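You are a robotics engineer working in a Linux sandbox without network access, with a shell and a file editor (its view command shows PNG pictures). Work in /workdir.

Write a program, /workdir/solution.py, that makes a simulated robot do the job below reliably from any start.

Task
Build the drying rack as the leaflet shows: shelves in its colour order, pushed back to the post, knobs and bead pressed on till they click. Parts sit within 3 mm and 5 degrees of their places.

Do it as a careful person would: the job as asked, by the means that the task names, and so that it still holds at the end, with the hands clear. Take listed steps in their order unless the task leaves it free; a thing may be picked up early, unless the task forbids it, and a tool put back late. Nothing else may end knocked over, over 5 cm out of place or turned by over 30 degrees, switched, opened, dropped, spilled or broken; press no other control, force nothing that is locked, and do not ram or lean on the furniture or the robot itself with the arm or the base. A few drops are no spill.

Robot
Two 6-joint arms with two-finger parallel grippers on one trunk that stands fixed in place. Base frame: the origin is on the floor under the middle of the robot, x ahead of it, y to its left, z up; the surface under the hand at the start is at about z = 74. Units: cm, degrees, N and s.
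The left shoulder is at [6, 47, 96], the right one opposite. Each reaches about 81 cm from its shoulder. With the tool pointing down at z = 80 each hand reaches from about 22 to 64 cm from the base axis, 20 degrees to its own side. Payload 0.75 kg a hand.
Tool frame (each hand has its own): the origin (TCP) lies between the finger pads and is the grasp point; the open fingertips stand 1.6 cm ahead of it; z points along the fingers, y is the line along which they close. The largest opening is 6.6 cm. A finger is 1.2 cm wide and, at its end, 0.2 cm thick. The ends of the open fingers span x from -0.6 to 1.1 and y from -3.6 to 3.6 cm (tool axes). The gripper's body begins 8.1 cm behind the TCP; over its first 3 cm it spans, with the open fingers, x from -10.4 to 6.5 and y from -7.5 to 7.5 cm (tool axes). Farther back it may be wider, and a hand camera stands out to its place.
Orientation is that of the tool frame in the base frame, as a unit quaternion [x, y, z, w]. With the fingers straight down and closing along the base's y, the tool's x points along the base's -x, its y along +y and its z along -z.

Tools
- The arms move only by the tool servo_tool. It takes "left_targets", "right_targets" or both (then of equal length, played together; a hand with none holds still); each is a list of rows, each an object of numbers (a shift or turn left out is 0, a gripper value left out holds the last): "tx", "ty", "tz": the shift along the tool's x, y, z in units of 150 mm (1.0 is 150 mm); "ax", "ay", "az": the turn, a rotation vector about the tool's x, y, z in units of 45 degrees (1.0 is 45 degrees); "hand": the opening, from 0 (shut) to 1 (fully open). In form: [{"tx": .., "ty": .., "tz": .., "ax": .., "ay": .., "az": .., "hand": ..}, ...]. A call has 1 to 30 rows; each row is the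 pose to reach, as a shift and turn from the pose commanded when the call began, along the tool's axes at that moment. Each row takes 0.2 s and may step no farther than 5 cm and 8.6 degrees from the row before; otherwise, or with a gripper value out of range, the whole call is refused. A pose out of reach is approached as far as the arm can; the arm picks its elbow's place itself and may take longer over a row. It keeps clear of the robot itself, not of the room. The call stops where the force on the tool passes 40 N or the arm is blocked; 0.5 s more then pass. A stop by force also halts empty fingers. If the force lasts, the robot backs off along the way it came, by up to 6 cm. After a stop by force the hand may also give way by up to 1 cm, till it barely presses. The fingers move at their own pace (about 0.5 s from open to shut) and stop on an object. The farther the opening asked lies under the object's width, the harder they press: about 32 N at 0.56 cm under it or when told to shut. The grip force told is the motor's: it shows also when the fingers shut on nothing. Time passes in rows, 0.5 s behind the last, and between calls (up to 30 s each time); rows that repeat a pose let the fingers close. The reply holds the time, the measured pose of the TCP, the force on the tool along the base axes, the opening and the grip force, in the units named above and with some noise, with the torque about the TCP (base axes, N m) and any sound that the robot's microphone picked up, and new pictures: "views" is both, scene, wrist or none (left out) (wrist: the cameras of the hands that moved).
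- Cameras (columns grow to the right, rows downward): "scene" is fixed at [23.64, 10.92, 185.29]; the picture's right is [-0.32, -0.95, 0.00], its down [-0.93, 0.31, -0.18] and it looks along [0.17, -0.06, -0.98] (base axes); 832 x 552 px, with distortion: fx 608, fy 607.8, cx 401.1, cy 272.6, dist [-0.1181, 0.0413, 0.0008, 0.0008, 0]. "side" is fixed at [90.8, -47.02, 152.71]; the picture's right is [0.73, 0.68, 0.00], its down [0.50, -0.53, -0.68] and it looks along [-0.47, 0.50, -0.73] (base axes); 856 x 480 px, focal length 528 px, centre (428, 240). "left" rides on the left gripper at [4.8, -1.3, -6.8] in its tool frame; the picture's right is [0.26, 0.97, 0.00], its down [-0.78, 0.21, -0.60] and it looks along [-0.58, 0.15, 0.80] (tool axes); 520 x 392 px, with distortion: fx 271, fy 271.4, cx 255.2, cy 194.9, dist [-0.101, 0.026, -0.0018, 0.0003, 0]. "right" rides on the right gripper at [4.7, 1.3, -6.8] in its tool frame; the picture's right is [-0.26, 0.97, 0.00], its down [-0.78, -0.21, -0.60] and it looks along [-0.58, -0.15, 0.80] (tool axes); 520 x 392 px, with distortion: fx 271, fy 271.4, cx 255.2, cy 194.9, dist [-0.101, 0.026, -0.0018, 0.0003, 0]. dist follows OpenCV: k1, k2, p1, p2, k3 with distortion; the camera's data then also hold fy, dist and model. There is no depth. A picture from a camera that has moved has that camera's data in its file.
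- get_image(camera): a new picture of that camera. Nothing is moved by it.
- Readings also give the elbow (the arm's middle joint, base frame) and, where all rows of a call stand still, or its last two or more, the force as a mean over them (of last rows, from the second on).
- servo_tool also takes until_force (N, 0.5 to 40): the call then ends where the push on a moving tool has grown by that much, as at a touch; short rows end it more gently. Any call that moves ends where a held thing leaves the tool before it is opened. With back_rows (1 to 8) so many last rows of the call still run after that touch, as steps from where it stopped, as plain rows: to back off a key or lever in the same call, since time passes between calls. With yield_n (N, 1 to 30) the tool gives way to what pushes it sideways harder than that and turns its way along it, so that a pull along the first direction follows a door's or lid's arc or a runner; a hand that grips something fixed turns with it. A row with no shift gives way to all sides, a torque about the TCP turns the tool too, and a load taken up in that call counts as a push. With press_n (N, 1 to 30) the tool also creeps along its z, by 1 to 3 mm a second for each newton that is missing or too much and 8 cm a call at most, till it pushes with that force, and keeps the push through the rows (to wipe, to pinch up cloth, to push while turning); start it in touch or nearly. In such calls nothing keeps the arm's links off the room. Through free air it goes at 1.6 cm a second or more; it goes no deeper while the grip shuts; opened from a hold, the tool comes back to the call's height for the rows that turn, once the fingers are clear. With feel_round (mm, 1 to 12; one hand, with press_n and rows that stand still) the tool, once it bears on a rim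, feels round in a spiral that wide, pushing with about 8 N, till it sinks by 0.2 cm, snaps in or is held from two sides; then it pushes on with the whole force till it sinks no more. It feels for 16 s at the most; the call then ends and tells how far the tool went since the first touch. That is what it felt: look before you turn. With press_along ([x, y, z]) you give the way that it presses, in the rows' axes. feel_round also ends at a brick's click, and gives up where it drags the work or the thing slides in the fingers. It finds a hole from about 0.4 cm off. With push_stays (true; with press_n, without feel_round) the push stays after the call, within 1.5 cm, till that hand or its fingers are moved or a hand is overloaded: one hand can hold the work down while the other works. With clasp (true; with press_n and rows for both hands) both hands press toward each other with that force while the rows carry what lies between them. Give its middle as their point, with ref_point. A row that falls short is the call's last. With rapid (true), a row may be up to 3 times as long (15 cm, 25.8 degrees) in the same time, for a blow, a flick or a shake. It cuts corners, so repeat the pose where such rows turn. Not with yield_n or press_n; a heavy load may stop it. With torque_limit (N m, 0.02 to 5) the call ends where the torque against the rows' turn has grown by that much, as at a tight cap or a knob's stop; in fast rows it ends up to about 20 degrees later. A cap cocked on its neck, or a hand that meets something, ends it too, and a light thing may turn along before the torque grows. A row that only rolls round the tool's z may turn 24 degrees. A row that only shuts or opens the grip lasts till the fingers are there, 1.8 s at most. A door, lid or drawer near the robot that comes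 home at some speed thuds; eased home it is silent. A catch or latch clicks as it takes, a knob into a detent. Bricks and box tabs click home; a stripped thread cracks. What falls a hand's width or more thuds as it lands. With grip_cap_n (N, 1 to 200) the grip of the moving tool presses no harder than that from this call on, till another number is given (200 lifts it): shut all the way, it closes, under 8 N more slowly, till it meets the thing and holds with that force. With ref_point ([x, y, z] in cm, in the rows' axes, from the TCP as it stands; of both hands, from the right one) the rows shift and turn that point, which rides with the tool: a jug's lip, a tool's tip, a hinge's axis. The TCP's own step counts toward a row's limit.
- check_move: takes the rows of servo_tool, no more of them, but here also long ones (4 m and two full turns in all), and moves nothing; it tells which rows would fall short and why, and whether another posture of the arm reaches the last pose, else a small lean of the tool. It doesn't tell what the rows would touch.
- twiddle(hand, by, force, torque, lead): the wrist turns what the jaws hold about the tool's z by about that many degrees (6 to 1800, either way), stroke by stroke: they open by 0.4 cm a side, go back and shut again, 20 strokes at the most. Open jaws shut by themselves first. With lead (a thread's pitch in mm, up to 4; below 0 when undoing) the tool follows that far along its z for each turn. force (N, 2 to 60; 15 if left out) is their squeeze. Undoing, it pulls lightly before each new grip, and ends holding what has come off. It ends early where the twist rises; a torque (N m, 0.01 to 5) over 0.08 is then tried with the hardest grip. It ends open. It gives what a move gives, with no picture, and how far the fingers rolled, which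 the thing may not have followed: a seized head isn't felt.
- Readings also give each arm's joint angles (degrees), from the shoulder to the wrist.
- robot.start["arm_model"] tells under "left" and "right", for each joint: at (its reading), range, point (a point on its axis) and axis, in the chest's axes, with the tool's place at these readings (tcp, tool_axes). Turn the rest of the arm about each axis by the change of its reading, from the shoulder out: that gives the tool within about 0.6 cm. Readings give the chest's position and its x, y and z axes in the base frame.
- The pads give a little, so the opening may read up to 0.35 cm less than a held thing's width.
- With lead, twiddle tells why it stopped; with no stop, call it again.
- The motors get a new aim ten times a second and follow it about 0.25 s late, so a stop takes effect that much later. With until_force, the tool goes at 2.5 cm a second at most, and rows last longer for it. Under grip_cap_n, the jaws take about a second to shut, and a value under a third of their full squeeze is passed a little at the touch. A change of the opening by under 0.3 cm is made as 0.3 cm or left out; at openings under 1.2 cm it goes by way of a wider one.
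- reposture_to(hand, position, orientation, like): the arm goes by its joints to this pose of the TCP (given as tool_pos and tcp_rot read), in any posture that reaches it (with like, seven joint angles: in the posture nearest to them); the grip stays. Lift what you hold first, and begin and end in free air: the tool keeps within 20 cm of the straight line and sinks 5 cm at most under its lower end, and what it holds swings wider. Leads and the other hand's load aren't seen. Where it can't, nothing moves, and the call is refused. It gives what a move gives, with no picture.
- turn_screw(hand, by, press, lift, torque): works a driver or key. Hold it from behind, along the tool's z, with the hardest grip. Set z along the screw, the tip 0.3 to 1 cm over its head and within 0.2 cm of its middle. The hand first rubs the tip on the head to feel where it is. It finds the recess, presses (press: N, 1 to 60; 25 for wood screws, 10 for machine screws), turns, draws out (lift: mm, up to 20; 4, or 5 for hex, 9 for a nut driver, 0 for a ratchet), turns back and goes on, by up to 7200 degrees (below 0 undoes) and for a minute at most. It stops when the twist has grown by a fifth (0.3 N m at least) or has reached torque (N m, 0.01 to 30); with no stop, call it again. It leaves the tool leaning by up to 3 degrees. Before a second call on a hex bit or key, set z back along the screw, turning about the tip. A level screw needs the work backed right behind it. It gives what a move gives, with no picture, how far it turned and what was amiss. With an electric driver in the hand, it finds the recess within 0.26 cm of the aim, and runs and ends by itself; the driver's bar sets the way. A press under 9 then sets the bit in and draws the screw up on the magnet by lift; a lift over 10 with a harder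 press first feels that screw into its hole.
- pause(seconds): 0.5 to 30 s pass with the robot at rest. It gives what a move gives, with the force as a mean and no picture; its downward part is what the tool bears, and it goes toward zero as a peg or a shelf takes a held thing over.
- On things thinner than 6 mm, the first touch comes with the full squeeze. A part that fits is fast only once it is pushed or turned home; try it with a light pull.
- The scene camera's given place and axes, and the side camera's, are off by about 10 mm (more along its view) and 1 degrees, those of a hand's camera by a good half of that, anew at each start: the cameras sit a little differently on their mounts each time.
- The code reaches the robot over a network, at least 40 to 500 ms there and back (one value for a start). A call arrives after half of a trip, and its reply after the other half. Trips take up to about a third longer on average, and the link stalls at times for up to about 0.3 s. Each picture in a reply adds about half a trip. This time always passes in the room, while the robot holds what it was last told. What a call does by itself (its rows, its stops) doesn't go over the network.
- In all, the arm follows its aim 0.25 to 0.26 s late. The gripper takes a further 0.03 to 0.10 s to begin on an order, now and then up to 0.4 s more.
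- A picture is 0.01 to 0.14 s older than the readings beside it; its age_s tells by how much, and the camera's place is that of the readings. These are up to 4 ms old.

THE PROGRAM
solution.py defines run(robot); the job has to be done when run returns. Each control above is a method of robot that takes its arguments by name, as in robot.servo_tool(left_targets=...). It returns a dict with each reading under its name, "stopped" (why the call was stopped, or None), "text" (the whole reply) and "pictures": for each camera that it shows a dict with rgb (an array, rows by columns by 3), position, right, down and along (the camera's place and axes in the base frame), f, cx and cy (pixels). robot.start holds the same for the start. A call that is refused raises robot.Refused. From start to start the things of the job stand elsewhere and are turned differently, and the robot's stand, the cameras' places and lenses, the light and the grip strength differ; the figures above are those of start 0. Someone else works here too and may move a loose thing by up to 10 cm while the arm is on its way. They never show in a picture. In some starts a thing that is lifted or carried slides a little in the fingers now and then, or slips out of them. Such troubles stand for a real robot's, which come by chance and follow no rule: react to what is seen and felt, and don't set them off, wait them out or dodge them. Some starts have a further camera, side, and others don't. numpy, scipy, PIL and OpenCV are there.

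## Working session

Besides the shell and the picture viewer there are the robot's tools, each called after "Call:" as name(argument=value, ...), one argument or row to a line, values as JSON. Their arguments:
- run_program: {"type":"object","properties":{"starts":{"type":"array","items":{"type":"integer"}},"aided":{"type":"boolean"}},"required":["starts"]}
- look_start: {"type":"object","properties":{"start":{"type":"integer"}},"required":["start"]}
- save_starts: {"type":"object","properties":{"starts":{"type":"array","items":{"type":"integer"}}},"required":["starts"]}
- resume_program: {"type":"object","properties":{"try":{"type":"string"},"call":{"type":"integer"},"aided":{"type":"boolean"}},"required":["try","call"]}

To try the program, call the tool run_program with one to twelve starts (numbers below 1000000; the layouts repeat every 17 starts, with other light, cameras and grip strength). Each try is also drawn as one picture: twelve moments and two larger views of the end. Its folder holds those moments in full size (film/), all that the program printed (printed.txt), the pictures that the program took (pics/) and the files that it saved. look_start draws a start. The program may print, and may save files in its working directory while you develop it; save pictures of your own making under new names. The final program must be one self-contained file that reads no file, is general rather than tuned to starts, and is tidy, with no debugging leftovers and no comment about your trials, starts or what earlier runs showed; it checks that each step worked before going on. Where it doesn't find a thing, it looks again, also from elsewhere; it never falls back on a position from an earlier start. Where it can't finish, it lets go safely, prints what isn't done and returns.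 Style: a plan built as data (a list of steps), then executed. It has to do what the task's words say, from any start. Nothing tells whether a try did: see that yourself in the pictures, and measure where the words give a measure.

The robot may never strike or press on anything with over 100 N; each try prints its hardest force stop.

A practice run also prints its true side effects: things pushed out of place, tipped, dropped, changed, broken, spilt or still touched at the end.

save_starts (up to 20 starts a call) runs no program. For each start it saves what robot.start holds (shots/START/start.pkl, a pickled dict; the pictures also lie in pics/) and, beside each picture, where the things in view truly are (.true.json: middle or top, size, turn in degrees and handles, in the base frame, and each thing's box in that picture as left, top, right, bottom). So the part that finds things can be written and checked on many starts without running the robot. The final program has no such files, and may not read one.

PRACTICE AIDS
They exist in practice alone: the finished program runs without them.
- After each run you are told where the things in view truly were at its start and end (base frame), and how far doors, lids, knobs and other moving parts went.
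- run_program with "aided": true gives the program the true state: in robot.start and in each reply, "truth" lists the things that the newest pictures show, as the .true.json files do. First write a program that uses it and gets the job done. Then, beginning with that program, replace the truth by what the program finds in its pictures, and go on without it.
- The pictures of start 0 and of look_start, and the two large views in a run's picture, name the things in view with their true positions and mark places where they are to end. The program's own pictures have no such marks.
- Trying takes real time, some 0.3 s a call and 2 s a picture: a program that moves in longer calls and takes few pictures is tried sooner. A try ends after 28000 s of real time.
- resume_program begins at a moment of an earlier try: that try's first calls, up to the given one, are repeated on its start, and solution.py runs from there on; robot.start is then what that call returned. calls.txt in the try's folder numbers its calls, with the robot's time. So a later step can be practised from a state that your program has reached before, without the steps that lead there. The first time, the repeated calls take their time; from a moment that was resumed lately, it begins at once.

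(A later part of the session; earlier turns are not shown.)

View /workdir/v/m.png

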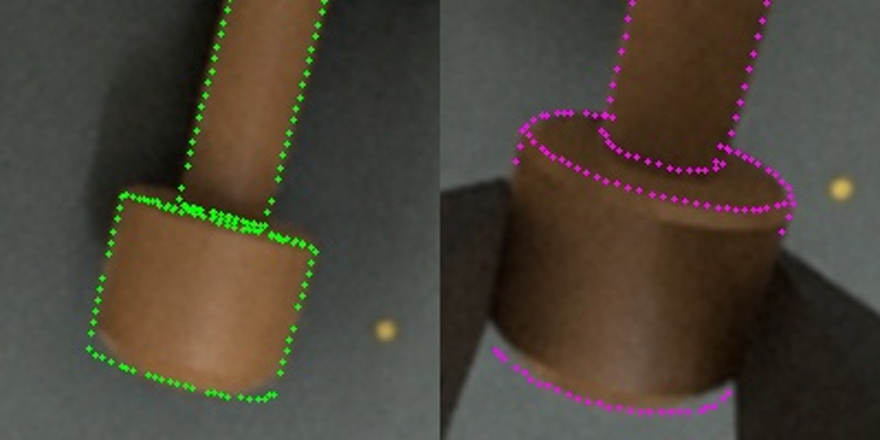

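```bash
cd /workdir; wc -l src/*.py dev/*.py | tail -60; cat src/_head.py src/a_geom.py src/b_shape.py
```

```text
     8 src/_head.py
   183 src/a_geom.py
   186 src/b_shape.py
    61 src/c_hand.py
   241 src/d_view.py
   150 src/e_parts.py
   138 src/f_belief.py
   123 src/g_space.py
   202 src/h_arms.py
    94 src/i_eyes.py
   231 src/k_hands.py
   292 src/m_rack.py
     8 dev/_b.py
    41 dev/ba.py
    53 dev/ba2.py
    29 dev/ba3.py
    46 dev/cad.py
    89 dev/devrun.py
    37 dev/fake.py
    71 dev/fing.py
     6 dev/lib.py
    14 dev/mont.py
    16 dev/t1.py
    29 dev/t10.py
    20 dev/t11.py
    13 dev/t12.py
     8 dev/t13.py
     8 dev/t13b.py
    20 dev/t14.py
    19 dev/t15.py
    19 dev/t16.py
    17 dev/t17.py
     9 dev/t18.py
    16 dev/t19.py
    12 dev/t2.py
     9 dev/t20.py
    13 dev/t21.py
     6 dev/t22.py
    16 dev/t23.py
    14 dev/t3.py
    18 dev/t4.py
    20 dev/t5.py
    10 dev/t6.py
    26 dev/t7.py
    11 dev/t8.py
    37 dev/t9.py
    58 dev/x2.py
    11 dev/x3.py
    32 dev/x4.py
    14 dev/x5.py
    34 dev/x6.py
     7 dev/x7.py
    13 dev/x8.py
    16 dev/x9.py
    39 dev/xbot.py
  2913 total
import math
from dataclasses import dataclass

import cv2
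import numpy as np
from scipy.sparse.csgraph import dijkstra
from scipy.spatial import ConvexHull
from scipy.spatial.transform import Rotation
# ---------------------------------------------------------------- geometry
# Lengths are in cm, angles in radians; a pose is a 4 x 4 matrix.

EX, EY, EZ = np.eye(3)
DEG = np.pi / 180


def unit(v):
    v = np.asarray(v, float)
    return v / np.linalg.norm(v, axis=-1, keepdims=True)


def norm(v):
    return float(np.linalg.norm(v))


def wrap(a):
    return (a + np.pi) % (2 * np.pi) - np.pi


def skew(v):
    return np.array([[0, -v[2], v[1]], [v[2], 0, -v[0]], [-v[1], v[0], 0.0]])


def rot(w):
    """Rotation matrix of a rotation vector."""
    return cv2.Rodrigues(np.asarray(w, float))[0]


def rotvec(R):
    return Rotation.from_matrix(R).as_rotvec()


def pose(p=(0, 0, 0), R=None):
    T = np.eye(4)
    T[:3, 3] = p
    if R is not None:
        T[:3, :3] = R
    return T


def shift(x=0.0, y=0.0, z=0.0):
    return pose((x, y, z))


def turn(axis, angle):
    return pose(R=rot(np.asarray(axis, float) * angle))


def inv(T):
    return pose(-T[:3, :3].T @ T[:3, 3], T[:3, :3].T)


def apply(T, points):
    return np.asarray(points, float) @ T[:3, :3].T + T[:3, 3]


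def moved(T, d):
    """The pose shifted along the axes of the frame that it is given in."""
    return pose(T[:3, 3] + np.asarray(d, float), T[:3, :3])


def frame(p, z, y):
    """The pose at p whose z axis is z and whose y axis is nearest to y."""
    z = unit(z)
    y = unit(np.asarray(y, float) - z * np.dot(y, z))
    return pose(p, np.c_[np.cross(y, z), y, z])


def flat(x, y, z, yaw):
    return pose((x, y, z), rot(EZ * yaw))


def yaw_of(T):
    return float(np.arctan2(T[1, 0], T[0, 0]))


def heading(angle):
    return np.array([np.cos(angle), np.sin(angle), 0.0])


def gap(A, B):
    """Distance and angle between two poses."""
    return norm(A[:3, 3] - B[:3, 3]), norm(rotvec(A[:3, :3].T @ B[:3, :3]))


def blend(A, B, t):
    """The pose a share t of the way from A to B."""
    R = A[:3, :3] @ rot(rotvec(A[:3, :3].T @ B[:3, :3]) * t)
    return pose(A[:3, 3] + (B[:3, 3] - A[:3, 3]) * t, R)


def nudge(T, d):
    """The pose shifted by d[:3] and turned about its own origin by d[3:]."""
    return pose(T[:3, 3] + d[:3], rot(d[3:]) @ T[:3, :3])


def offset(A, B):
    """The six numbers that nudge A to B."""
    return np.r_[B[:3, 3] - A[:3, 3], rotvec(B[:3, :3] @ A[:3, :3].T)]


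# -------------------------------------------------------------- kinematics

SIDE = {"left": 1, "right": -1}
OTHER = {"left": "right", "right": "left"}
UPPER_ARM = np.array([6.0, 0.0, 30.0])
FOREARM = 30.0
HAND_LENGTH = 19.97
JOINT_LOW = np.array([-175, -104, 2, -175, -105, -175]) * DEG
JOINT_HIGH = np.array([175, 70, 178, 175, 126, 175]) * DEG


def shoulder(hand):
    return np.array([6.0, 47.0 * SIDE[hand], 96.0])


def about_y(a):
    c, s = math.cos(a), math.sin(a)
    return np.array([[c, 0, s], [0, 1, 0], [-s, 0, c]])


def about_z(a):
    c, s = math.cos(a), math.sin(a)
    return np.array([[c, -s, 0], [s, c, 0], [0, 0, 1]])


def chain(hand, q):
    """Tool pose, and a point on and the direction of each joint's axis."""
    p0 = shoulder(hand)
    R0 = about_z(q[0])
    R1 = R0 @ about_y(q[1])
    elbow = p0 + R1 @ UPPER_ARM
    R2 = R1 @ about_y(q[2])
    wrist = elbow + R2[:, 2] * FOREARM
    R3 = R2 @ about_z(q[3])
    R5 = R3 @ about_y(q[4]) @ about_z(q[5])
    points = np.array([p0, p0, elbow, wrist, wrist, wrist])
    axes = np.array([EZ, R0[:, 1], R0[:, 1], R2[:, 2], R3[:, 1], R5[:, 2]])
    return pose(wrist + R5[:, 2] * HAND_LENGTH, R5), points, axes


def forward(hand, q):
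    return chain(hand, q)[0]


def jacobian(hand, q):
    """Shift and turn of the tool for each joint's turn."""
    T, points, axes = chain(hand, q)
    return np.r_[np.cross(axes, T[:3, 3] - points).T, axes.T]


def inverse(hand, T, near=None):
    """Joint angles for a tool pose with the elbow up, or None if out of reach."""
    w = T[:3, 3] - T[:3, 2] * HAND_LENGTH - shoulder(hand)
    upper, bend = math.hypot(UPPER_ARM[0], UPPER_ARM[2]), math.atan2(UPPER_ARM[0], UPPER_ARM[2])
    out = math.hypot(w[0], w[1])
    c = (out * out + w[2] * w[2] - upper * upper - FOREARM ** 2) / (2 * upper * FOREARM)
    if abs(c) > 1:
        return None
    knee = math.acos(c)
    lift = math.atan2(out, w[2]) - math.atan2(FOREARM * math.sin(knee), upper + FOREARM * c)
    q = np.array([math.atan2(w[1], w[0]), lift - bend, knee + bend, 0, 0, 0])
    W = (about_z(q[0]) @ about_y(q[1] + q[2])).T @ T[:3, :3]
    q[3] = math.atan2(W[1, 2], W[0, 2])
    q[4] = math.acos(min(1.0, max(-1.0, W[2, 2])))
    q[5] = math.atan2(W[2, 1], -W[2, 0])
    if near is not None:
        if abs(wrap(q[3] - near[3])) > np.pi / 2 and near[4] < 0.5:
            q[3:] = q[3] + np.pi, -q[4], q[5] + np.pi
        q[[3, 5]] = near[[3, 5]] + wrap(q[[3, 5]] - near[[3, 5]])
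    return q


def joints_of(reply, hand):
    """The joint readings, with the same sense of turning for both arms."""
    a = np.array(reply[hand + "_joint angles"]) * DEG
    s = -SIDE[hand]
    return np.array([s * a[0], a[1], a[3], s * a[4], a[5], s * a[6]])


def tool_of(reply, hand):
    return pose(reply[hand + "_tool_pos"], Rotation.from_quat(reply[hand + "_tcp_rot"]).as_matrix())
# ------------------------------------------------------------------ shapes

EDGE_STEP = 0.12


class Solid:
    """A convex body, given by its corners."""

    def __init__(self, corners, smooth=False):
        self.corners = np.asarray(corners, float)
        hull = ConvexHull(self.corners)
        planes = hull.equations[np.unique(hull.equations.round(4), axis=0, return_index=True)[1]]
        self.normals, self.offsets = planes[:, :3], planes[:, 3]
        self.centre = self.corners.mean(0)
        self.radius = np.linalg.norm(self.corners - self.centre, axis=1).max()
        self.smooth = smooth

    def depth(self, points):
        """How far points lie outside the nearest face plane; below 0 inside."""
        return (points @ self.normals.T + self.offsets).max(-1)

    def lines(self):
        """The pairs of corners that bound its sharp edges."""
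        on = np.abs(self.corners @ self.normals.T + self.offsets) < 2e-3
        count = len(self.corners)
        for i in range(count if not self.smooth else 0):
            for j in range(i):
                shared = self.normals[on[i] & on[j]]
                if len(shared) > 1 and (shared @ shared.T).min() < 0.9:
                    yield self.corners[i], self.corners[j]

    def blocks(self, eye, points, margin):
        """Which of the sight lines from the eye to the points pass through it."""
        at_eye = self.normals @ eye + self.offsets - margin
        rate = (points - eye) @ self.normals.T
        rate = np.where(np.abs(rate) < 1e-9, 1e-9, rate)
        t = -at_eye / rate
        enter = np.where(rate < 0, t, 0).max(1)
        leave = np.where(rate > 0, t, 1).min(1)
        return np.maximum(enter, 0) < np.minimum(leave, 1)


def box(x0, x1, y0, y1, z0, z1):
    return Solid([(x, y, z) for x in (x0, x1) for y in (y0, y1) for z in (z0, z1)])


def drum(radius, z0, z1, x=0.0, y=0.0):
    """A cylinder along z."""
    a = np.arange(12) * np.pi / 6
    solid = Solid([(x + radius * np.cos(t), y + radius * np.sin(t), z) for t in a for z in (z0, z1)], True)
    solid.drum = (radius, z0, z1, x, y)
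    return solid


class Shape:
    """A rigid thing: its convex bodies, and points along the edges that pictures show."""

    def __init__(self, solids, rims=(), lines=(), blank=(), bevel=0.0):
        self.solids = list(solids) + list(blank)
        points, tangents = [], []
        for a, b in [line for s in solids for line in s.lines()]:
            p, t = self.spread(a, b)
            keep = self.is_edge(p, t[0])
            points.append(p[keep])
            tangents.append(t[keep])
        for a, b in lines:
            p, t = self.spread(np.array(a, float), np.array(b, float))
            points.append(p)
            tangents.append(t)
        self.drums = [s.drum for s in solids if s.smooth]
        ends = [((x, y, z + way * bevel * 0.3), EZ, r - bevel * 0.3)
                for r, z0, z1, x, y in self.drums for z, way in ((z0, 1), (z1, -1))]
        for centre, axis, radius in list(rims) + ends:
            u = unit(np.cross(axis, EY))
            v = np.cross(axis, u)
            a = np.linspace(0, 2 * np.pi, int(2 * np.pi * radius / EDGE_STEP * 1.5 + 0.37), endpoint=False)[:, None]
            points.append(np.add(centre, radius * (np.cos(a) * u + np.sin(a) * v)))
            tangents.append(np.cos(a) * v - np.sin(a) * u)
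        self.points, self.tangents = np.concatenate(points), np.concatenate(tangents)
        self.corners = np.concatenate([s.corners for s in self.solids])
        self.centre = (self.corners.min(0) + self.corners.max(0)) / 2
        self.radius = np.linalg.norm(self.corners - self.centre, axis=1).max()
        self.slack = 0.025 + bevel * 0.5

    @staticmethod
    def spread(a, b):
        n = max(1, int(norm(b - a) / EDGE_STEP + 0.37))
        return a + (b - a) * ((np.arange(n) + 0.5) / n)[:, None], np.tile(unit(b - a), (n, 1))

    def is_edge(self, points, tangent):
        """False where a line lies inside the thing or within one of its faces."""
        u = unit(np.cross(tangent, [0.31, 0.53, 0.79]))
        a = (np.arange(16) * np.pi / 8)[:, None]
        ring = points[:, None] + 0.03 * (np.cos(a) * u + np.sin(a) * np.cross(tangent, u))
        inside = (self.depth(ring) < 3e-3).sum(1)
        return (inside < 8) | ((inside > 10) & (inside < 16))

    def depth(self, points):
        return np.min([s.depth(points) for s in self.solids], axis=0)

    def outline(self, eye):
        """Edge points and their tangents, with the flanks of cylinders as the eye sees them."""
        points, tangents = [self.points], [self.tangents]
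        for r, z0, z1, x, y in self.drums:
            d = eye[:2] - (x, y)
            if norm(d) > r * 1.05:
                for way in (-1, 1):
                    a = math.atan2(d[1], d[0]) + way * math.acos(r / norm(d))
                    foot = np.array([x, y, 0]) + r * heading(a)
                    p, t = self.spread(foot + EZ * z0, foot + EZ * z1)
                    points.append(p)
                    tangents.append(t)
        return np.concatenate(points), np.concatenate(tangents)

    def hides(self, eye, points, margin):
        """Which points it hides from the eye, all in its own frame."""
        hidden = np.zeros(len(points), bool)
        way = points - eye
        length = np.linalg.norm(way, axis=1)
        for s in self.solids:
            along = np.clip(way @ (s.centre - eye) / length, 0, length)
            near = np.linalg.norm(eye + way * (along / length)[:, None] - s.centre, axis=1) < s.radius + margin + 0.1
            near &= ~hidden
            if near.any():
                hidden[near] = s.blocks(eye, points[near], margin)
        return hidden


class Boxes:
    """A set of boxes, each with its own axes and a margin to be kept around it."""

    def __init__(self, centres, axes, halves, margins):
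        self.centres, self.axes, self.halves, self.margins = centres, axes, halves, margins

    @staticmethod
    def of(*spans, margin=0.0):
        """Boxes along the axes, each given as x0, x1, y0, y1, z0, z1."""
        spans = np.array(spans, float).reshape(-1, 3, 2)
        return Boxes(spans.mean(2), np.tile(np.eye(3), (len(spans), 1, 1)),
                     np.abs(spans[..., 1] - spans[..., 0]) / 2, np.full(len(spans), margin))

    @staticmethod
    def join(sets):
        sets = [Boxes.of()] + list(sets)
        return Boxes(*[np.concatenate([getattr(s, key) for s in sets])
                       for key in ("centres", "axes", "halves", "margins")])

    def at(self, poses):
        """The boxes at one pose, or at each of several poses."""
        poses = np.reshape(poses, (-1, 4, 4))
        centres = self.centres @ poses[:, :3, :3].transpose(0, 2, 1) + poses[:, None, :3, 3]
        axes = poses[:, None, :3, :3] @ self.axes
        return Boxes(centres.reshape(-1, 3), axes.reshape(-1, 3, 3),
                     np.tile(self.halves, (len(poses), 1)), np.tile(self.margins, len(poses)))

    def room(self, others, enough=3.0):
        """For each box, how far it is clear of the others beyond the margins, up to enough."""
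        result = np.full(len(self.centres), enough)
        if not len(others.centres) or not len(result):
            return result
        local = (self.centres[None] - others.centres[:, None]) @ others.axes
        far = np.linalg.norm(np.maximum(np.abs(local) - others.halves[:, None], 0), axis=2)
        reach = np.linalg.norm(self.halves, axis=1) + self.margins + enough
        j, i = np.nonzero(far < reach + others.margins[:, None])
        a, b, t = others.halves[j], self.halves[i], local[j, i]
        R = others.axes[j].transpose(0, 2, 1) @ self.axes[i]
        size = np.abs(R)
        faces = np.maximum((np.abs(t) - a - np.einsum("nij,nj->ni", size, b)).max(1, initial=-99),
                           (np.abs(np.einsum("ni,nij->nj", t, R)) - b
                            - np.einsum("ni,nij->nj", a, size)).max(1, initial=-99))
        p, q = [1, 2, 0], [2, 0, 1]
        edges = (np.abs(t[:, q, None] * R[:, p] - t[:, p, None] * R[:, q])
                 - a[:, p, None] * size[:, q] - a[:, q, None] * size[:, p]
                 - b[:, None, p] * size[:, :, q] - b[:, None, q] * size[:, :, p])
        sine = np.sqrt(np.maximum(1 - R * R, 1e-9))
        edges = np.where(sine > 0.02, edges / sine, -99).max((1, 2), initial=-99)
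        np.minimum.at(result, i, np.maximum(faces, edges) - self.margins[i] - others.margins[j])
        return result

    def hides(self, eye, points, margin=0.0):
        """Which of the points lie behind a box as seen from the eye."""
        start = (eye - self.centres)[:, None] @ self.axes
        way = (points - eye) @ self.axes
        way = np.where(np.abs(way) < 1e-9, 1e-9, way)
        ends = np.array([(side * (self.halves[:, None] + margin) - start) / way for side in (-1, 1)])
        return (np.maximum(ends.min(0).max(2), 0) < np.minimum(ends.max(0).min(2), 1)).any(0)
```

```bash
cd /workdir; cat src/c_hand.py src/d_view.py src/e_parts.py
```

```text
# ---------------------------------------------------------------- the hand

OPEN = 6.6
TIP = 1.6
CAMERA_MOUNT = {
    "left": pose([4.77, -1.27, -6.85], rot(np.array([-31.0, -23.97, 72.43]) * DEG)),
    "right": pose([4.79, 1.18, -6.88], rot(np.array([-25.55, -33.43, 100.75]) * DEG)),
}


def finger_point(way, back, edge, outer=0):
    """A point of a shut finger, so far back from its tip, on its -x (0) or +x (1) edge."""
    x = (-0.11 - 0.365 * back, 0.87 + 0.198 * back)[edge]
    return x, way * (0.102 * back + outer * (0.2 + 0.336 * back)), TIP - back


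def finger_shape(way):
    wedge = Solid([finger_point(way, b, e, o) for b in (0, 8) for e in (0, 1) for o in (0, 1)], True)
    knuckle = Solid([(x, way * y, z) for x, z in ((1.6, -2.7), (2.3, -3.3), (2.65, -4.2), (2.65, -7), (0, -7))
                     for y in (0.6, 3.0)], True)
    shape = Shape([], lines=[(finger_point(way, 0.15, 0), finger_point(way, 5, 0)),
                             (finger_point(way, 0.15, 1, 1), finger_point(way, 3, 1, 1))]
                  + [(finger_point(way, 0, 0), finger_point(way, 0, 1))] * 2, blank=[wedge, knuckle])
    return shape


FINGERS = {way: finger_shape(way) for way in (-1, 1)}


def finger_screens(mount, opening):
    """The fingers as they stand before a hand's camera."""
    return [(FINGERS[way], inv(mount) @ shift(y=way * opening / 2), 0.12) for way in (-1, 1)]


def finger_boxes(opening):
    spans = []
    for near, far in ((0, 0.4), (0.4, 0.9), (0.9, 1.6), (1.6, 2.6), (2.6, 3.8), (3.8, 5.0), (5.0, 7.0), (7.0, 8.8)):
        low, high = {7.0: (-2.8, 2.8), 8.8: (-2.2, 2.0)}.get(far, [finger_point(1, far, edge)[0] for edge in (0, 1)])
        inner, outer = finger_point(1, near, 0)[1], min(finger_point(1, far, 0, 1)[1], 2.9)
        spans += [(low, high, way * (opening / 2 + inner), way * (opening / 2 + outer), TIP - far, TIP - near)
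                  for way in (-1, 1)]
    return Boxes.of(*spans)


HAND_BODY = Boxes.join([
    Boxes.of((-2.1, 1.6, -7.6, 7.6, -9.7, -7.0), (1.6, 6.5, -2.4, 2.4, -9.0, -6.6), (-4.2, 1.6, -2.6, 2.6, -13.3, -8.0),
             (-7.5, -4.0, -2.2, 2.2, -13.3, -11.2), (-3.8, 3.8, -3.8, 3.8, -22.5, -13.0), margin=0.4),
    Boxes.of((-2.2, 2.2, -2.2, 2.2, -1.2, 1.2), margin=0.4).at(shift(-8.8, 0, -11.2) @ turn(EY, 25 * DEG))])


def link_boxes(hand, postures):
    """The upper arm and the forearm in each of the postures."""
    centres, axes = [], []
    for q in postures:
        _, points, directions = chain(hand, q)
        for a, b in ((points[1], points[2]), (points[2], points[3])):
            along = (b - a) / norm(b - a)
            centres.append((a + b) / 2)
            axes.append(np.array([skew(directions[1]) @ along, directions[1], along]).T)
    halves = np.tile([[4.5, 4.5, 18.5], [3.2, 3.5, 17.5]], (len(postures), 1))
    return Boxes(np.array(centres), np.array(axes), halves, np.full(len(centres), 1.0))
# ---------------------------------------------------------------- pictures


def camera_pose(picture):
    R = np.c_[picture["right"], picture["down"], picture["along"]]
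    u, _, vt = np.linalg.svd(R)
    return pose(picture["position"], u @ vt)


def sample(image, uv):
    """Bilinear samples of an image at an array of pixel positions."""
    shape = uv.shape[:-1]
    uv = uv.reshape(shape[0], -1, 2).astype(np.float32)
    out = cv2.remap(image, uv, None, cv2.INTER_LINEAR, borderMode=cv2.BORDER_REPLICATE)
    return out.reshape(shape + image.shape[2:])


class View:
    """One picture: its lens, and how well lines at given places fit its edges."""

    BINS = 8

    def __init__(self, picture):
        self.rgb = np.asarray(picture["rgb"])
        self.size = np.array(self.rgb.shape[1::-1])
        self.focal = np.array([picture["f"], picture.get("fy", picture["f"])])
        self.middle = np.array([picture["cx"], picture["cy"]]) + PIXEL_ORIGIN
        self.dist = np.array(picture.get("dist", np.zeros(5)), float)
        image = cv2.GaussianBlur(self.rgb.astype(np.float32), (0, 0), 0.7)
        self.image = image
        level = cv2.GaussianBlur(image.mean(2), (0, 0), 2.5)[..., None] + 25
        mix = np.array([[1, 1, 1], [2.4, -2.4, 0], [1.1, 1.1, -2.2]], np.float32) / 3
        colour = image @ mix.T
        self.slope = np.dstack([cv2.Scharr(colour, -1, 1, 0) / 32, cv2.Scharr(colour, -1, 0, 1) / 32])
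        self.level = level[..., 0]
        self.maps = {}

    def project(self, P):
        """Pixels of points in the camera's frame."""
        k1, k2, p1, p2, k3 = self.dist
        z = np.maximum(P[..., 2], 0.05)
        x, y = P[..., 0] / z, P[..., 1] / z
        r2 = np.minimum(x * x + y * y, 4.0)
        k = 1 + r2 * (k1 + r2 * (k2 + r2 * k3))
        return np.stack([x * k + 2 * p1 * x * y + p2 * (r2 + 2 * x * x),
                         y * k + p1 * (r2 + 2 * y * y) + 2 * p2 * x * y], -1) * self.focal + self.middle

    def rays(self, uv):
        """Directions in the camera's frame of pixels, scaled to a depth of 1."""
        uv = np.asarray(uv, float)
        P = np.ones(uv.shape[:-1] + (3,))
        P[..., :2] = (uv - self.middle) / self.focal
        for _ in range(8):
            P[..., :2] += (uv - self.project(P)) / self.focal
        return P

    def shows(self, P, border=3):
        uv = self.project(P)
        return (P[..., 2] > 1) & (uv > border).all(-1) & (uv < self.size - 1 - border).all(-1)

    def lines(self, P, tangents, pivot):
        """Pixels and normals of edge points, and how they move as their body is nudged about a pivot."""
        uv = self.project(P)
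        D = np.stack([self.project(P + e * 1e-3) - uv for e in np.eye(3)], -1) * 1e3
        along = np.einsum("nij,nj->ni", D, tangents)
        normal = np.c_[-along[:, 1], along[:, 0]] / (np.linalg.norm(along, axis=1)[:, None] + 1e-9)
        J = np.concatenate([D, np.cross((P - pivot)[:, None], D)], 2)
        return uv, normal, J, np.linalg.norm(along, axis=1)

    def edge_map(self, blur):
        """For each direction, how near each pixel is to an edge that runs that way."""
        if blur not in self.maps:
            gx, gy = self.slope[..., :3], self.slope[..., 3:]
            xx, xy, yy = [np.einsum("ijk,ijk->ij", a, b) for a, b in ((gx, gx), (gx, gy), (gy, gy))]
            size = cv2.sqrt(xx + yy) / self.level
            size = size * size / (size * size + WEAK_EDGE ** 2 * 2)
            angle = cv2.phase(xx - yy, 2 * xy)
            grow = cv2.getStructuringElement(cv2.MORPH_ELLIPSE, (2 * blur - 1, 2 * blur - 1))
            maps = []
            for k in range(self.BINS):
                m = size * np.maximum(np.cos(angle - np.float32(2 * np.pi * k / self.BINS)), 0) ** 2
                maps.append(cv2.GaussianBlur(cv2.dilate(m, grow), (0, 0), blur * 0.6))
            self.maps[blur] = np.array(maps)
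        return self.maps[blur]

    def crossings(self, uv, normal, reach):
        """The edges met along each normal: their distances and strengths (0 to 1)."""
        steps = np.arange(-reach - 1, reach + 2)
        tangent = np.c_[normal[:, 1], -normal[:, 0]]
        grid = uv[:, None] + steps[None, :, None] * normal[:, None]
        slope = sum(sample(self.slope, grid + k * tangent[:, None]) for k in (-1.2, 0, 1.2)) / 3
        across = np.linalg.norm(slope[..., :3] * normal[:, None, :1] + slope[..., 3:] * normal[:, None, 1:], axis=2)
        along = np.linalg.norm(slope[..., :3] * tangent[:, None, :1] + slope[..., 3:] * tangent[:, None, 1:], axis=2)
        a, b, c = across[:, :-2], across[:, 1:-1], across[:, 2:]
        peak = (b > a) & (b >= c)
        place = steps[1:-1] + np.where(peak, 0.5 * (a - c) / np.minimum(a - 2 * b + c, -1e-6), 0)
        size = np.maximum(b - 1.5 * along[:, 1:-1], 0) / sample(self.level, grid[:, 1:-1])
        strength = np.where(peak, size ** 2 / (size ** 2 + WEAK_EDGE ** 2), 0)
        best = np.argsort(-strength, axis=1)[:, :5]
        return np.take_along_axis(place, best, 1), np.take_along_axis(strength, best, 1)


PIXEL_ORIGIN = 0.0
WEAK_EDGE = 0.016


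def visible_edges(view, shape, T, screens, spacing=4.0, limit=420):
    """The edge points of a shape at pose T (camera frame) that nothing hides, thinned out evenly.

    screens lists (shape, pose in the camera's frame, margin) of what may stand before it.
    """
    eye = inv(T)[:3, 3]
    points, tangents = shape.outline(eye)
    P = apply(T, points)
    index = np.flatnonzero(view.shows(P))
    if len(index):
        pixels = np.linalg.norm(view.project(P[index] + tangents[index] @ T[:3, :3].T * EDGE_STEP)
                                - view.project(P[index]), axis=1)
        run = np.cumsum(pixels)
        spacing = max(spacing, run[-1] / (limit * 2.2))
        index = index[np.diff(np.floor(run / spacing), prepend=-1) > 0]
        index = index[~shape.hides(eye, points[index], -shape.slack)]
    for other, place, margin in screens:
        if len(index):
            back = inv(place)
            index = index[~other.hides(back[:3, 3], apply(back, P[index]), margin)]
    return points[index], tangents[index], index


@dataclass
class Match:
    """A shape fitted to a picture."""
    pose: np.ndarray
    information: np.ndarray
    support: float
    points: np.ndarray
    cost: float


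def refine(view, points, tangents, T, prior, weight, widths):
    """Pull edge points onto the picture's edges; weight is the inverse covariance about the prior pose."""
    for width in widths:
        uv, normal, J, _ = view.lines(apply(T, points), tangents @ T[:3, :3].T, T[:3, 3])
        J = np.einsum("ni,nij->nj", normal, J)
        place, strength = view.crossings(uv, normal, int(2.5 * width + 1.5))
        start, d = offset(prior, T), np.zeros(6)
        noise = (0.3 ** 2 + 0.2 * width ** 2) * max(1.0, len(points) / 25)
        for _ in range(4):
            near = strength * np.exp(-0.5 * ((place - (J @ d)[:, None]) / width) ** 2)
            share = near / (near.sum(1, keepdims=True) + 0.25)
            H = (J * share.sum(1)[:, None]).T @ J / noise
            d = np.linalg.solve(H + weight, J.T @ (share * place).sum(1) / noise - weight @ start)
        T = nudge(T, d)
    d = offset(prior, T)
    return Match(T, H, float(near.max(1).mean()), apply(T, points), float(d @ weight @ d))


def fit_shape(view, shape, prior, cov, screens=(), tries=5):
    """The pose of a shape in the camera's frame that fits the picture best, near a prior pose."""
    points, tangents, _ = visible_edges(view, shape, prior, screens)
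    if len(points) < 12:
        return None
    weight = np.linalg.inv(cov)
    starts = search_poses(view, points, tangents, prior, cov, tries)
    found = [refine(view, points, tangents, T, prior, weight, (2.5, 1.6, 1.0)) for T in starts]
    best = max(found, key=lambda m: m.support - 0.004 * m.cost)
    points, tangents, _ = visible_edges(view, shape, best.pose, screens, 3.0)
    if len(points) < 12:
        return None
    return refine(view, points, tangents, best.pose, prior, weight, (1.2, 0.8, 0.8))


def search_poses(view, points, tangents, prior, cov, keep):
    """A random search, ever narrower, for poses whose edges lie on the picture's."""
    rng = np.random.default_rng(1)
    pick = np.linspace(0, len(points) - 1, min(len(points), 130)).astype(int)
    P, tangents = apply(prior, points[pick]), tangents[pick] @ prior[:3, :3].T
    uv, normal, J, _ = view.lines(P, tangents, prior[:3, 3])
    root = np.linalg.cholesky(cov)
    _, spread, modes = np.linalg.svd(np.einsum("ni,nij->nj", normal, J) @ root / np.sqrt(len(P)), full_matrices=False)
    if spread[0] < 1.2:
        return [prior]
    modes = root @ modes.T
    bins = np.round(np.arctan2(normal[:, 1], normal[:, 0]) / np.pi * view.BINS).astype(int) % view.BINS
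    J = (J @ modes).reshape(-1, 6).astype(np.float32)

    def score(z, blur):
        at = uv + (z.astype(np.float32) @ J.T).reshape(len(z), -1, 2)
        u, v = np.clip(np.round(at), 0, view.size - 1).astype(int).transpose(2, 0, 1)
        return view.edge_map(blur)[bins, v, u].mean(1) - 0.004 * (z * z).sum(1)

    def best_apart(z, value, count, apart):
        chosen = []
        for i in np.argsort(-value)[:400]:
            if len(chosen) < count and all(norm((z[i] - c) * spread) > apart for c in chosen):
                chosen.append(z[i])
        return np.array(chosen)

    count = int(np.clip(60 * np.prod(np.maximum(spread / 2.5, 1)), 300, 9000))
    z = rng.normal(size=(count, 6)) * np.where(spread > 1, 1.3, 0)
    for blur, count, step in ((4, 4 * keep, 2.2), (2, 2 * keep, 1.0)) if spread[0] > 4 else ((2, 2 * keep, 1.0),):
        z = best_apart(z, score(z, blur), count, blur * 0.8)
        for _ in range(3):
            near = z[:, None] + rng.normal(size=(len(z), 30, 6)) * np.minimum(step / spread, 0.6)
            near[:, 0] = z
            z = near[np.arange(len(z)), score(near.reshape(-1, 6), blur).reshape(len(z), -1).argmax(1)]
    return [prior] + [nudge(prior, modes @ c) for c in best_apart(z, score(z, 2), keep, 1.5)]


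def find_mount(hand, shots):
    """Where a hand's camera truly sits, from its fingers in pictures given as (view, opening)."""
    nominal = inv(CAMERA_MOUNT[hand])
    lever = np.eye(6)
    lever[:3, 3:] = -skew(nominal[:3, 3])
    cov = lever @ np.diag([0.5, 0.5, 0.6] + [0.35 * DEG] * 3) ** 2 @ lever.T
    weight = np.linalg.inv(cov)
    sets = []
    for view, opening in shots:
        points = np.concatenate([FINGERS[w].points + EY * w * opening / 2 for w in (-1, 1)])
        tangents = np.concatenate([FINGERS[w].tangents for w in (-1, 1)])
        keep = view.shows(apply(nominal, points), 12)
        sets.append((view, points[keep], tangents[keep]))
    view, points, tangents = sets[0]
    starts = search_poses(view, points, tangents, nominal, cov, 10)
    found = [refine(view, points, tangents, T, nominal, weight, (3, 2, 1.2, 0.8)) for T in starts]

    def worth(m):
        uv, normal, _, _ = view.lines(apply(m.pose, points), tangents @ m.pose[:3, :3].T, m.pose[:3, 3])
        sides = [sample(view.image, (uv + k * normal)[None])[0].max(1) for k in (-3, 3)]
        return m.support - 0.004 * m.cost - np.mean(np.minimum(*sides) > 80)

    best = max(found, key=worth)
    T = best.pose
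    for _ in range(2):
        total, pull = weight.copy(), weight @ offset(T, nominal)
        for view, points, tangents in sets:
            m = refine(view, points, tangents, T, T, weight, (1.5, 0.8, 0.8))
            total += m.information
            pull += (m.information + weight) @ offset(T, m.pose)
        T = nudge(T, np.linalg.solve(total, pull))
    return inv(T), best.support
# ------------------------------------------------------------------ the kit
# The rack's frame is that of its base: x to the right, y to the back, z up from the base's top.

TABLE = 74.0
BOARD = 0.6
BASE = (8.8, 7.6, 2.0)
SLOT_X, SLOT_Y, POST_Y = 6.1, -0.8, 5.63
TENON, PANEL_TOP, EAR_HOLE, EAR_TOP = 1.6, 15.0, 18.2, 19.9
PLATE = 0.43
RAILS = [1.28 + 3.5 * level for level in range(4)]
POST = (0.59, 15.0)
POST_DEPTH = 1.4
ROD_HEAD, ROD_LENGTH, ROD_TIP = 1.7, 14.55, 1.0
SHELF_HALF, SHELF_HIGH, TONGUE_END, PEG_Y, PEG_TOP = 5.75, 0.82, -10.32, -8.84, 1.77
KNOB = (1.03, 0.9)
BEAD = (1.08, 1.0)


@dataclass
class Grip:
    """The tool's pose in a thing's frame, the width between the fingers, and how much it is disliked."""
    tool: np.ndarray
    width: float
    cost: float


@dataclass
class Kind:
    """What is known of a sort of thing; turns are the ways in which it is like itself."""
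    shape: Shape
    boxes: Boxes
    grips: list = ()
    turns: list = (np.eye(4),)
    rests: list = (np.eye(4),)


def grips(point, across, way, width, tilts, cost=0.0, flips=(1, -1)):
    """Pinches whose fingertips reach a point along a way, tilted about the line between them."""
    found = []
    for tilt in tilts:
        tip = np.array(point, float) - np.multiply(way, 0.49 * abs(math.sin(tilt * DEG)))
        for flip in flips:
            tool = frame(tip, rot(np.multiply(across, tilt * DEG)) @ way, np.multiply(across, flip))
            found.append(Grip(tool @ shift(-0.38, 0, -TIP), width, cost + (tilt / 45) ** 2))
    return found


SPINS = [turn(EZ, a * DEG) for a in range(0, 360, 15)]
LYING = turn(EX, 90 * DEG)
UPSIDE_DOWN = turn(EX, np.pi)


def base_kind():
    x, y, high = BASE
    a, b, front, back = SLOT_X - 0.483, SLOT_X + 0.483, SLOT_Y - 3.04, SLOT_Y + 3.04
    spans = [(-x, x, -y, front, -high, 0), (-x, x, back, y, -high, 0), (-a, a, front, back, -high, 0),
             (b, x, front, back, -high, 0), (-x, -b, front, back, -high, 0)]
    shape = Shape([box(*s) for s in spans], rims=[((0, POST_Y, 0), EZ, 0.615)])
    walls = [g for side in (-1, 1)
             for g in grips((side * (b + x) / 2, SLOT_Y, -0.85), EX, -EZ, x - b, range(-45, 46, 15))]
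    return Kind(shape, Boxes.of((-x, x, -y, y, -high, 0)), walls, rests=[shift(z=high)])


def panel_kind(inward):
    """A side panel whose rails lie toward +x (inward 1) or -x."""
    t, face = PLATE, inward * (PLATE + 0.8)
    ear = Solid([(a * (t - c), b * (1.6 - c), z) for a in (-1, 1) for b in (-1, 1)
                 for c, z in ((0, PANEL_TOP), (0, EAR_TOP - 0.2), (0.18, EAR_TOP))])
    rails = [Solid([(x, y, top - down) for x in (inward * t, face)
                    for y, down in ((-5.5, 0.7), (-5.5, 0.3), (-4.85, 0), (5.5, 0), (5.5, 0.7))]) for top in RAILS]
    plate, tenon = (-t, t, -5.5, 5.5, 0, PANEL_TOP), (-t, t, -2.98, 2.98, -TENON, 0)
    foot = Solid([(a * (t - c), b * (2.98 - c), z) for a in (-1, 1) for b in (-1, 1)
                  for c, z in ((0, 0), (0, 0.2 - TENON), (0.18, -TENON))])
    shape = Shape([box(*plate), foot, ear] + rails, rims=[((x, 0, EAR_HOLE), EX, 0.58) for x in (-t, t)])
    boxes = Boxes.of(plate, tenon, (-t, t, -1.6, 1.6, PANEL_TOP, EAR_TOP),
                     *[(inward * t, face, -5.5, 5.5, top - 0.7, top) for top in RAILS])
    return Kind(shape, boxes, grips((0, 0, EAR_HOLE - 1.9), EX, -EZ, 2 * t, range(-50, 51, 10)),
                rests=[shift(z=TENON)])


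def post_kind():
    r, length = POST
    pinches = [g for deep, cost in ((2.4, 0.0), (1.2, 0.5))
               for g in grips((0, 0, length - deep), EX, -EZ, 2 * r, (0, 8, 16, 24, 32, 40, 48), cost)]
    return Kind(Shape([drum(r, 0, length)], bevel=0.1), Boxes.of((-r, r, -r, r, 0, length)), pinches, SPINS)


def yoke_kind():
    a, b, h = SLOT_X - 0.5, SLOT_X + 0.5, PLATE
    spans = [(-8, 8, -2.6, -1.64, -h, h), (-8, 8, 1.64, 2.6, -h, h), (-a, a, -1.64, 1.64, -h, h),
             (b, 8, -1.64, 1.64, -h, h), (-8, -b, -1.64, 1.64, -h, h)]
    pinches = [g for x, cost in ((0, 0.0), (4.0, 0.8))
               for g in grips((x, 0, -h - 0.25), EY, -EZ, 5.2, range(-40, 41, 10), cost)]
    return Kind(Shape([box(*s) for s in spans]), Boxes.of((-8, 8, -2.6, 2.6, -h, h)), pinches,
                [np.eye(4), turn(EZ, np.pi), UPSIDE_DOWN, turn(EY, np.pi)], [shift(z=h)])


def rod_kind():
    """The rod lies along z, with the underside of its head at the origin."""
    shape = Shape([drum(1.055, -ROD_HEAD, 0), drum(0.47, 0, ROD_LENGTH - ROD_TIP),
                   drum(0.376, ROD_LENGTH - ROD_TIP, ROD_LENGTH)], bevel=0.1)
    boxes = Boxes.of((-1, 1, -1, 1, -ROD_HEAD, 0), (-0.47, 0.47, -0.47, 0.47, 0, ROD_LENGTH))
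    return Kind(shape, boxes, grips((0, -0.7, -0.85), EX, -EY, 2.11, (0, -10, -20, -30, -40)), SPINS)


def shelf_kind():
    w, l, h = 5.555, SHELF_HALF, SHELF_HIGH
    inner = l - 0.94
    back = Solid([(a * (w - dx), l - dy, z) for a in (-1, 1) for z in (0, h)
                  for dx, dy in ((0, 0.94), (0, 0.475), (0.41, 0))])
    outline = [(1.69, -l)] + [(0.94 + 0.75 * math.cos(a), TONGUE_END + 0.75 - 0.75 * math.sin(a))
                              for a in np.arange(4) * np.pi / 6]
    solids = [box(-w, w, -l, -inner, 0, h), back, box(-w, 0.97 - w, -inner, inner, 0, h),
              box(w - 0.97, w, -inner, inner, 0, h), drum(0.39, h, PEG_TOP, 0, PEG_Y),
              Solid([(a * x, y, z) for x, y in outline for a in (-1, 1) for z in (0, h)])]
    solids += [box(k * 1.71 - 0.54, k * 1.71 + 0.54, -inner, inner, 0, 0.33) for k in range(-2, 3)]
    boxes = Boxes.of((-w, w, -l, l, 0, h), (-1.69, 1.69, TONGUE_END, -l, 0, h),
                     (-0.39, 0.39, PEG_Y - 0.39, PEG_Y + 0.39, h, PEG_TOP))
    pinches = [g for y, cost in ((-8.8, 0.0), (-7.5, 0.1))
               for g in grips((0, y, 0.12), EX, -EZ, 3.38, (-16, -8, 0, 4, 8, 12, 16, 24, 32), cost)]
    return Kind(Shape(solids), boxes, pinches)


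def knob_kind():
    """The knob stands along z with its hole below."""
    r, h = KNOB
    return Kind(Shape([drum(r, -h, h)], bevel=0.2), Boxes.of((-r, r, -r, r, -h, h)),
                grips((0, 0, 0.35 - h), EX, -EZ, 2 * r, (0, 10, 20, 30, 40, 46)), SPINS,
                [shift(z=h), shift(z=r) @ LYING, shift(z=h) @ UPSIDE_DOWN])


def bead_kind():
    """The bead's hole opens toward -z."""
    r, h = BEAD
    return Kind(Shape([drum(r, -h, h)], rims=[((0, 0, -h), EZ, 0.5)], bevel=0.2), Boxes.of((-r, r, -r, r, -h, h)),
                grips((0, -0.42, 0.1), EX, -EY, 2 * r, (0, 10, 20, 30, 40)), SPINS,
                [shift(z=r) @ LYING, shift(z=h), shift(z=h) @ UPSIDE_DOWN])


def board_kind():
    span = (-15.0, 15.0, -16.5, 16.5, 0, BOARD)
    return Kind(Shape([box(*span)]), Boxes.of(span))


COLOURS = ("blue", "green", "yellow", "red")
SHELF_KIND, KNOB_KIND, BOARD_KIND = shelf_kind(), knob_kind(), board_kind()
KINDS = {"base": base_kind(), "left panel": panel_kind(1), "right panel": panel_kind(-1), "post": post_kind(),
         "yoke": yoke_kind(), "rod": rod_kind(), "bead": bead_kind(),
         "left board": BOARD_KIND, "right board": BOARD_KIND,
         **{c + " shelf": SHELF_KIND for c in COLOURS}, **{c + " knob": KNOB_KIND for c in COLOURS}}
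```

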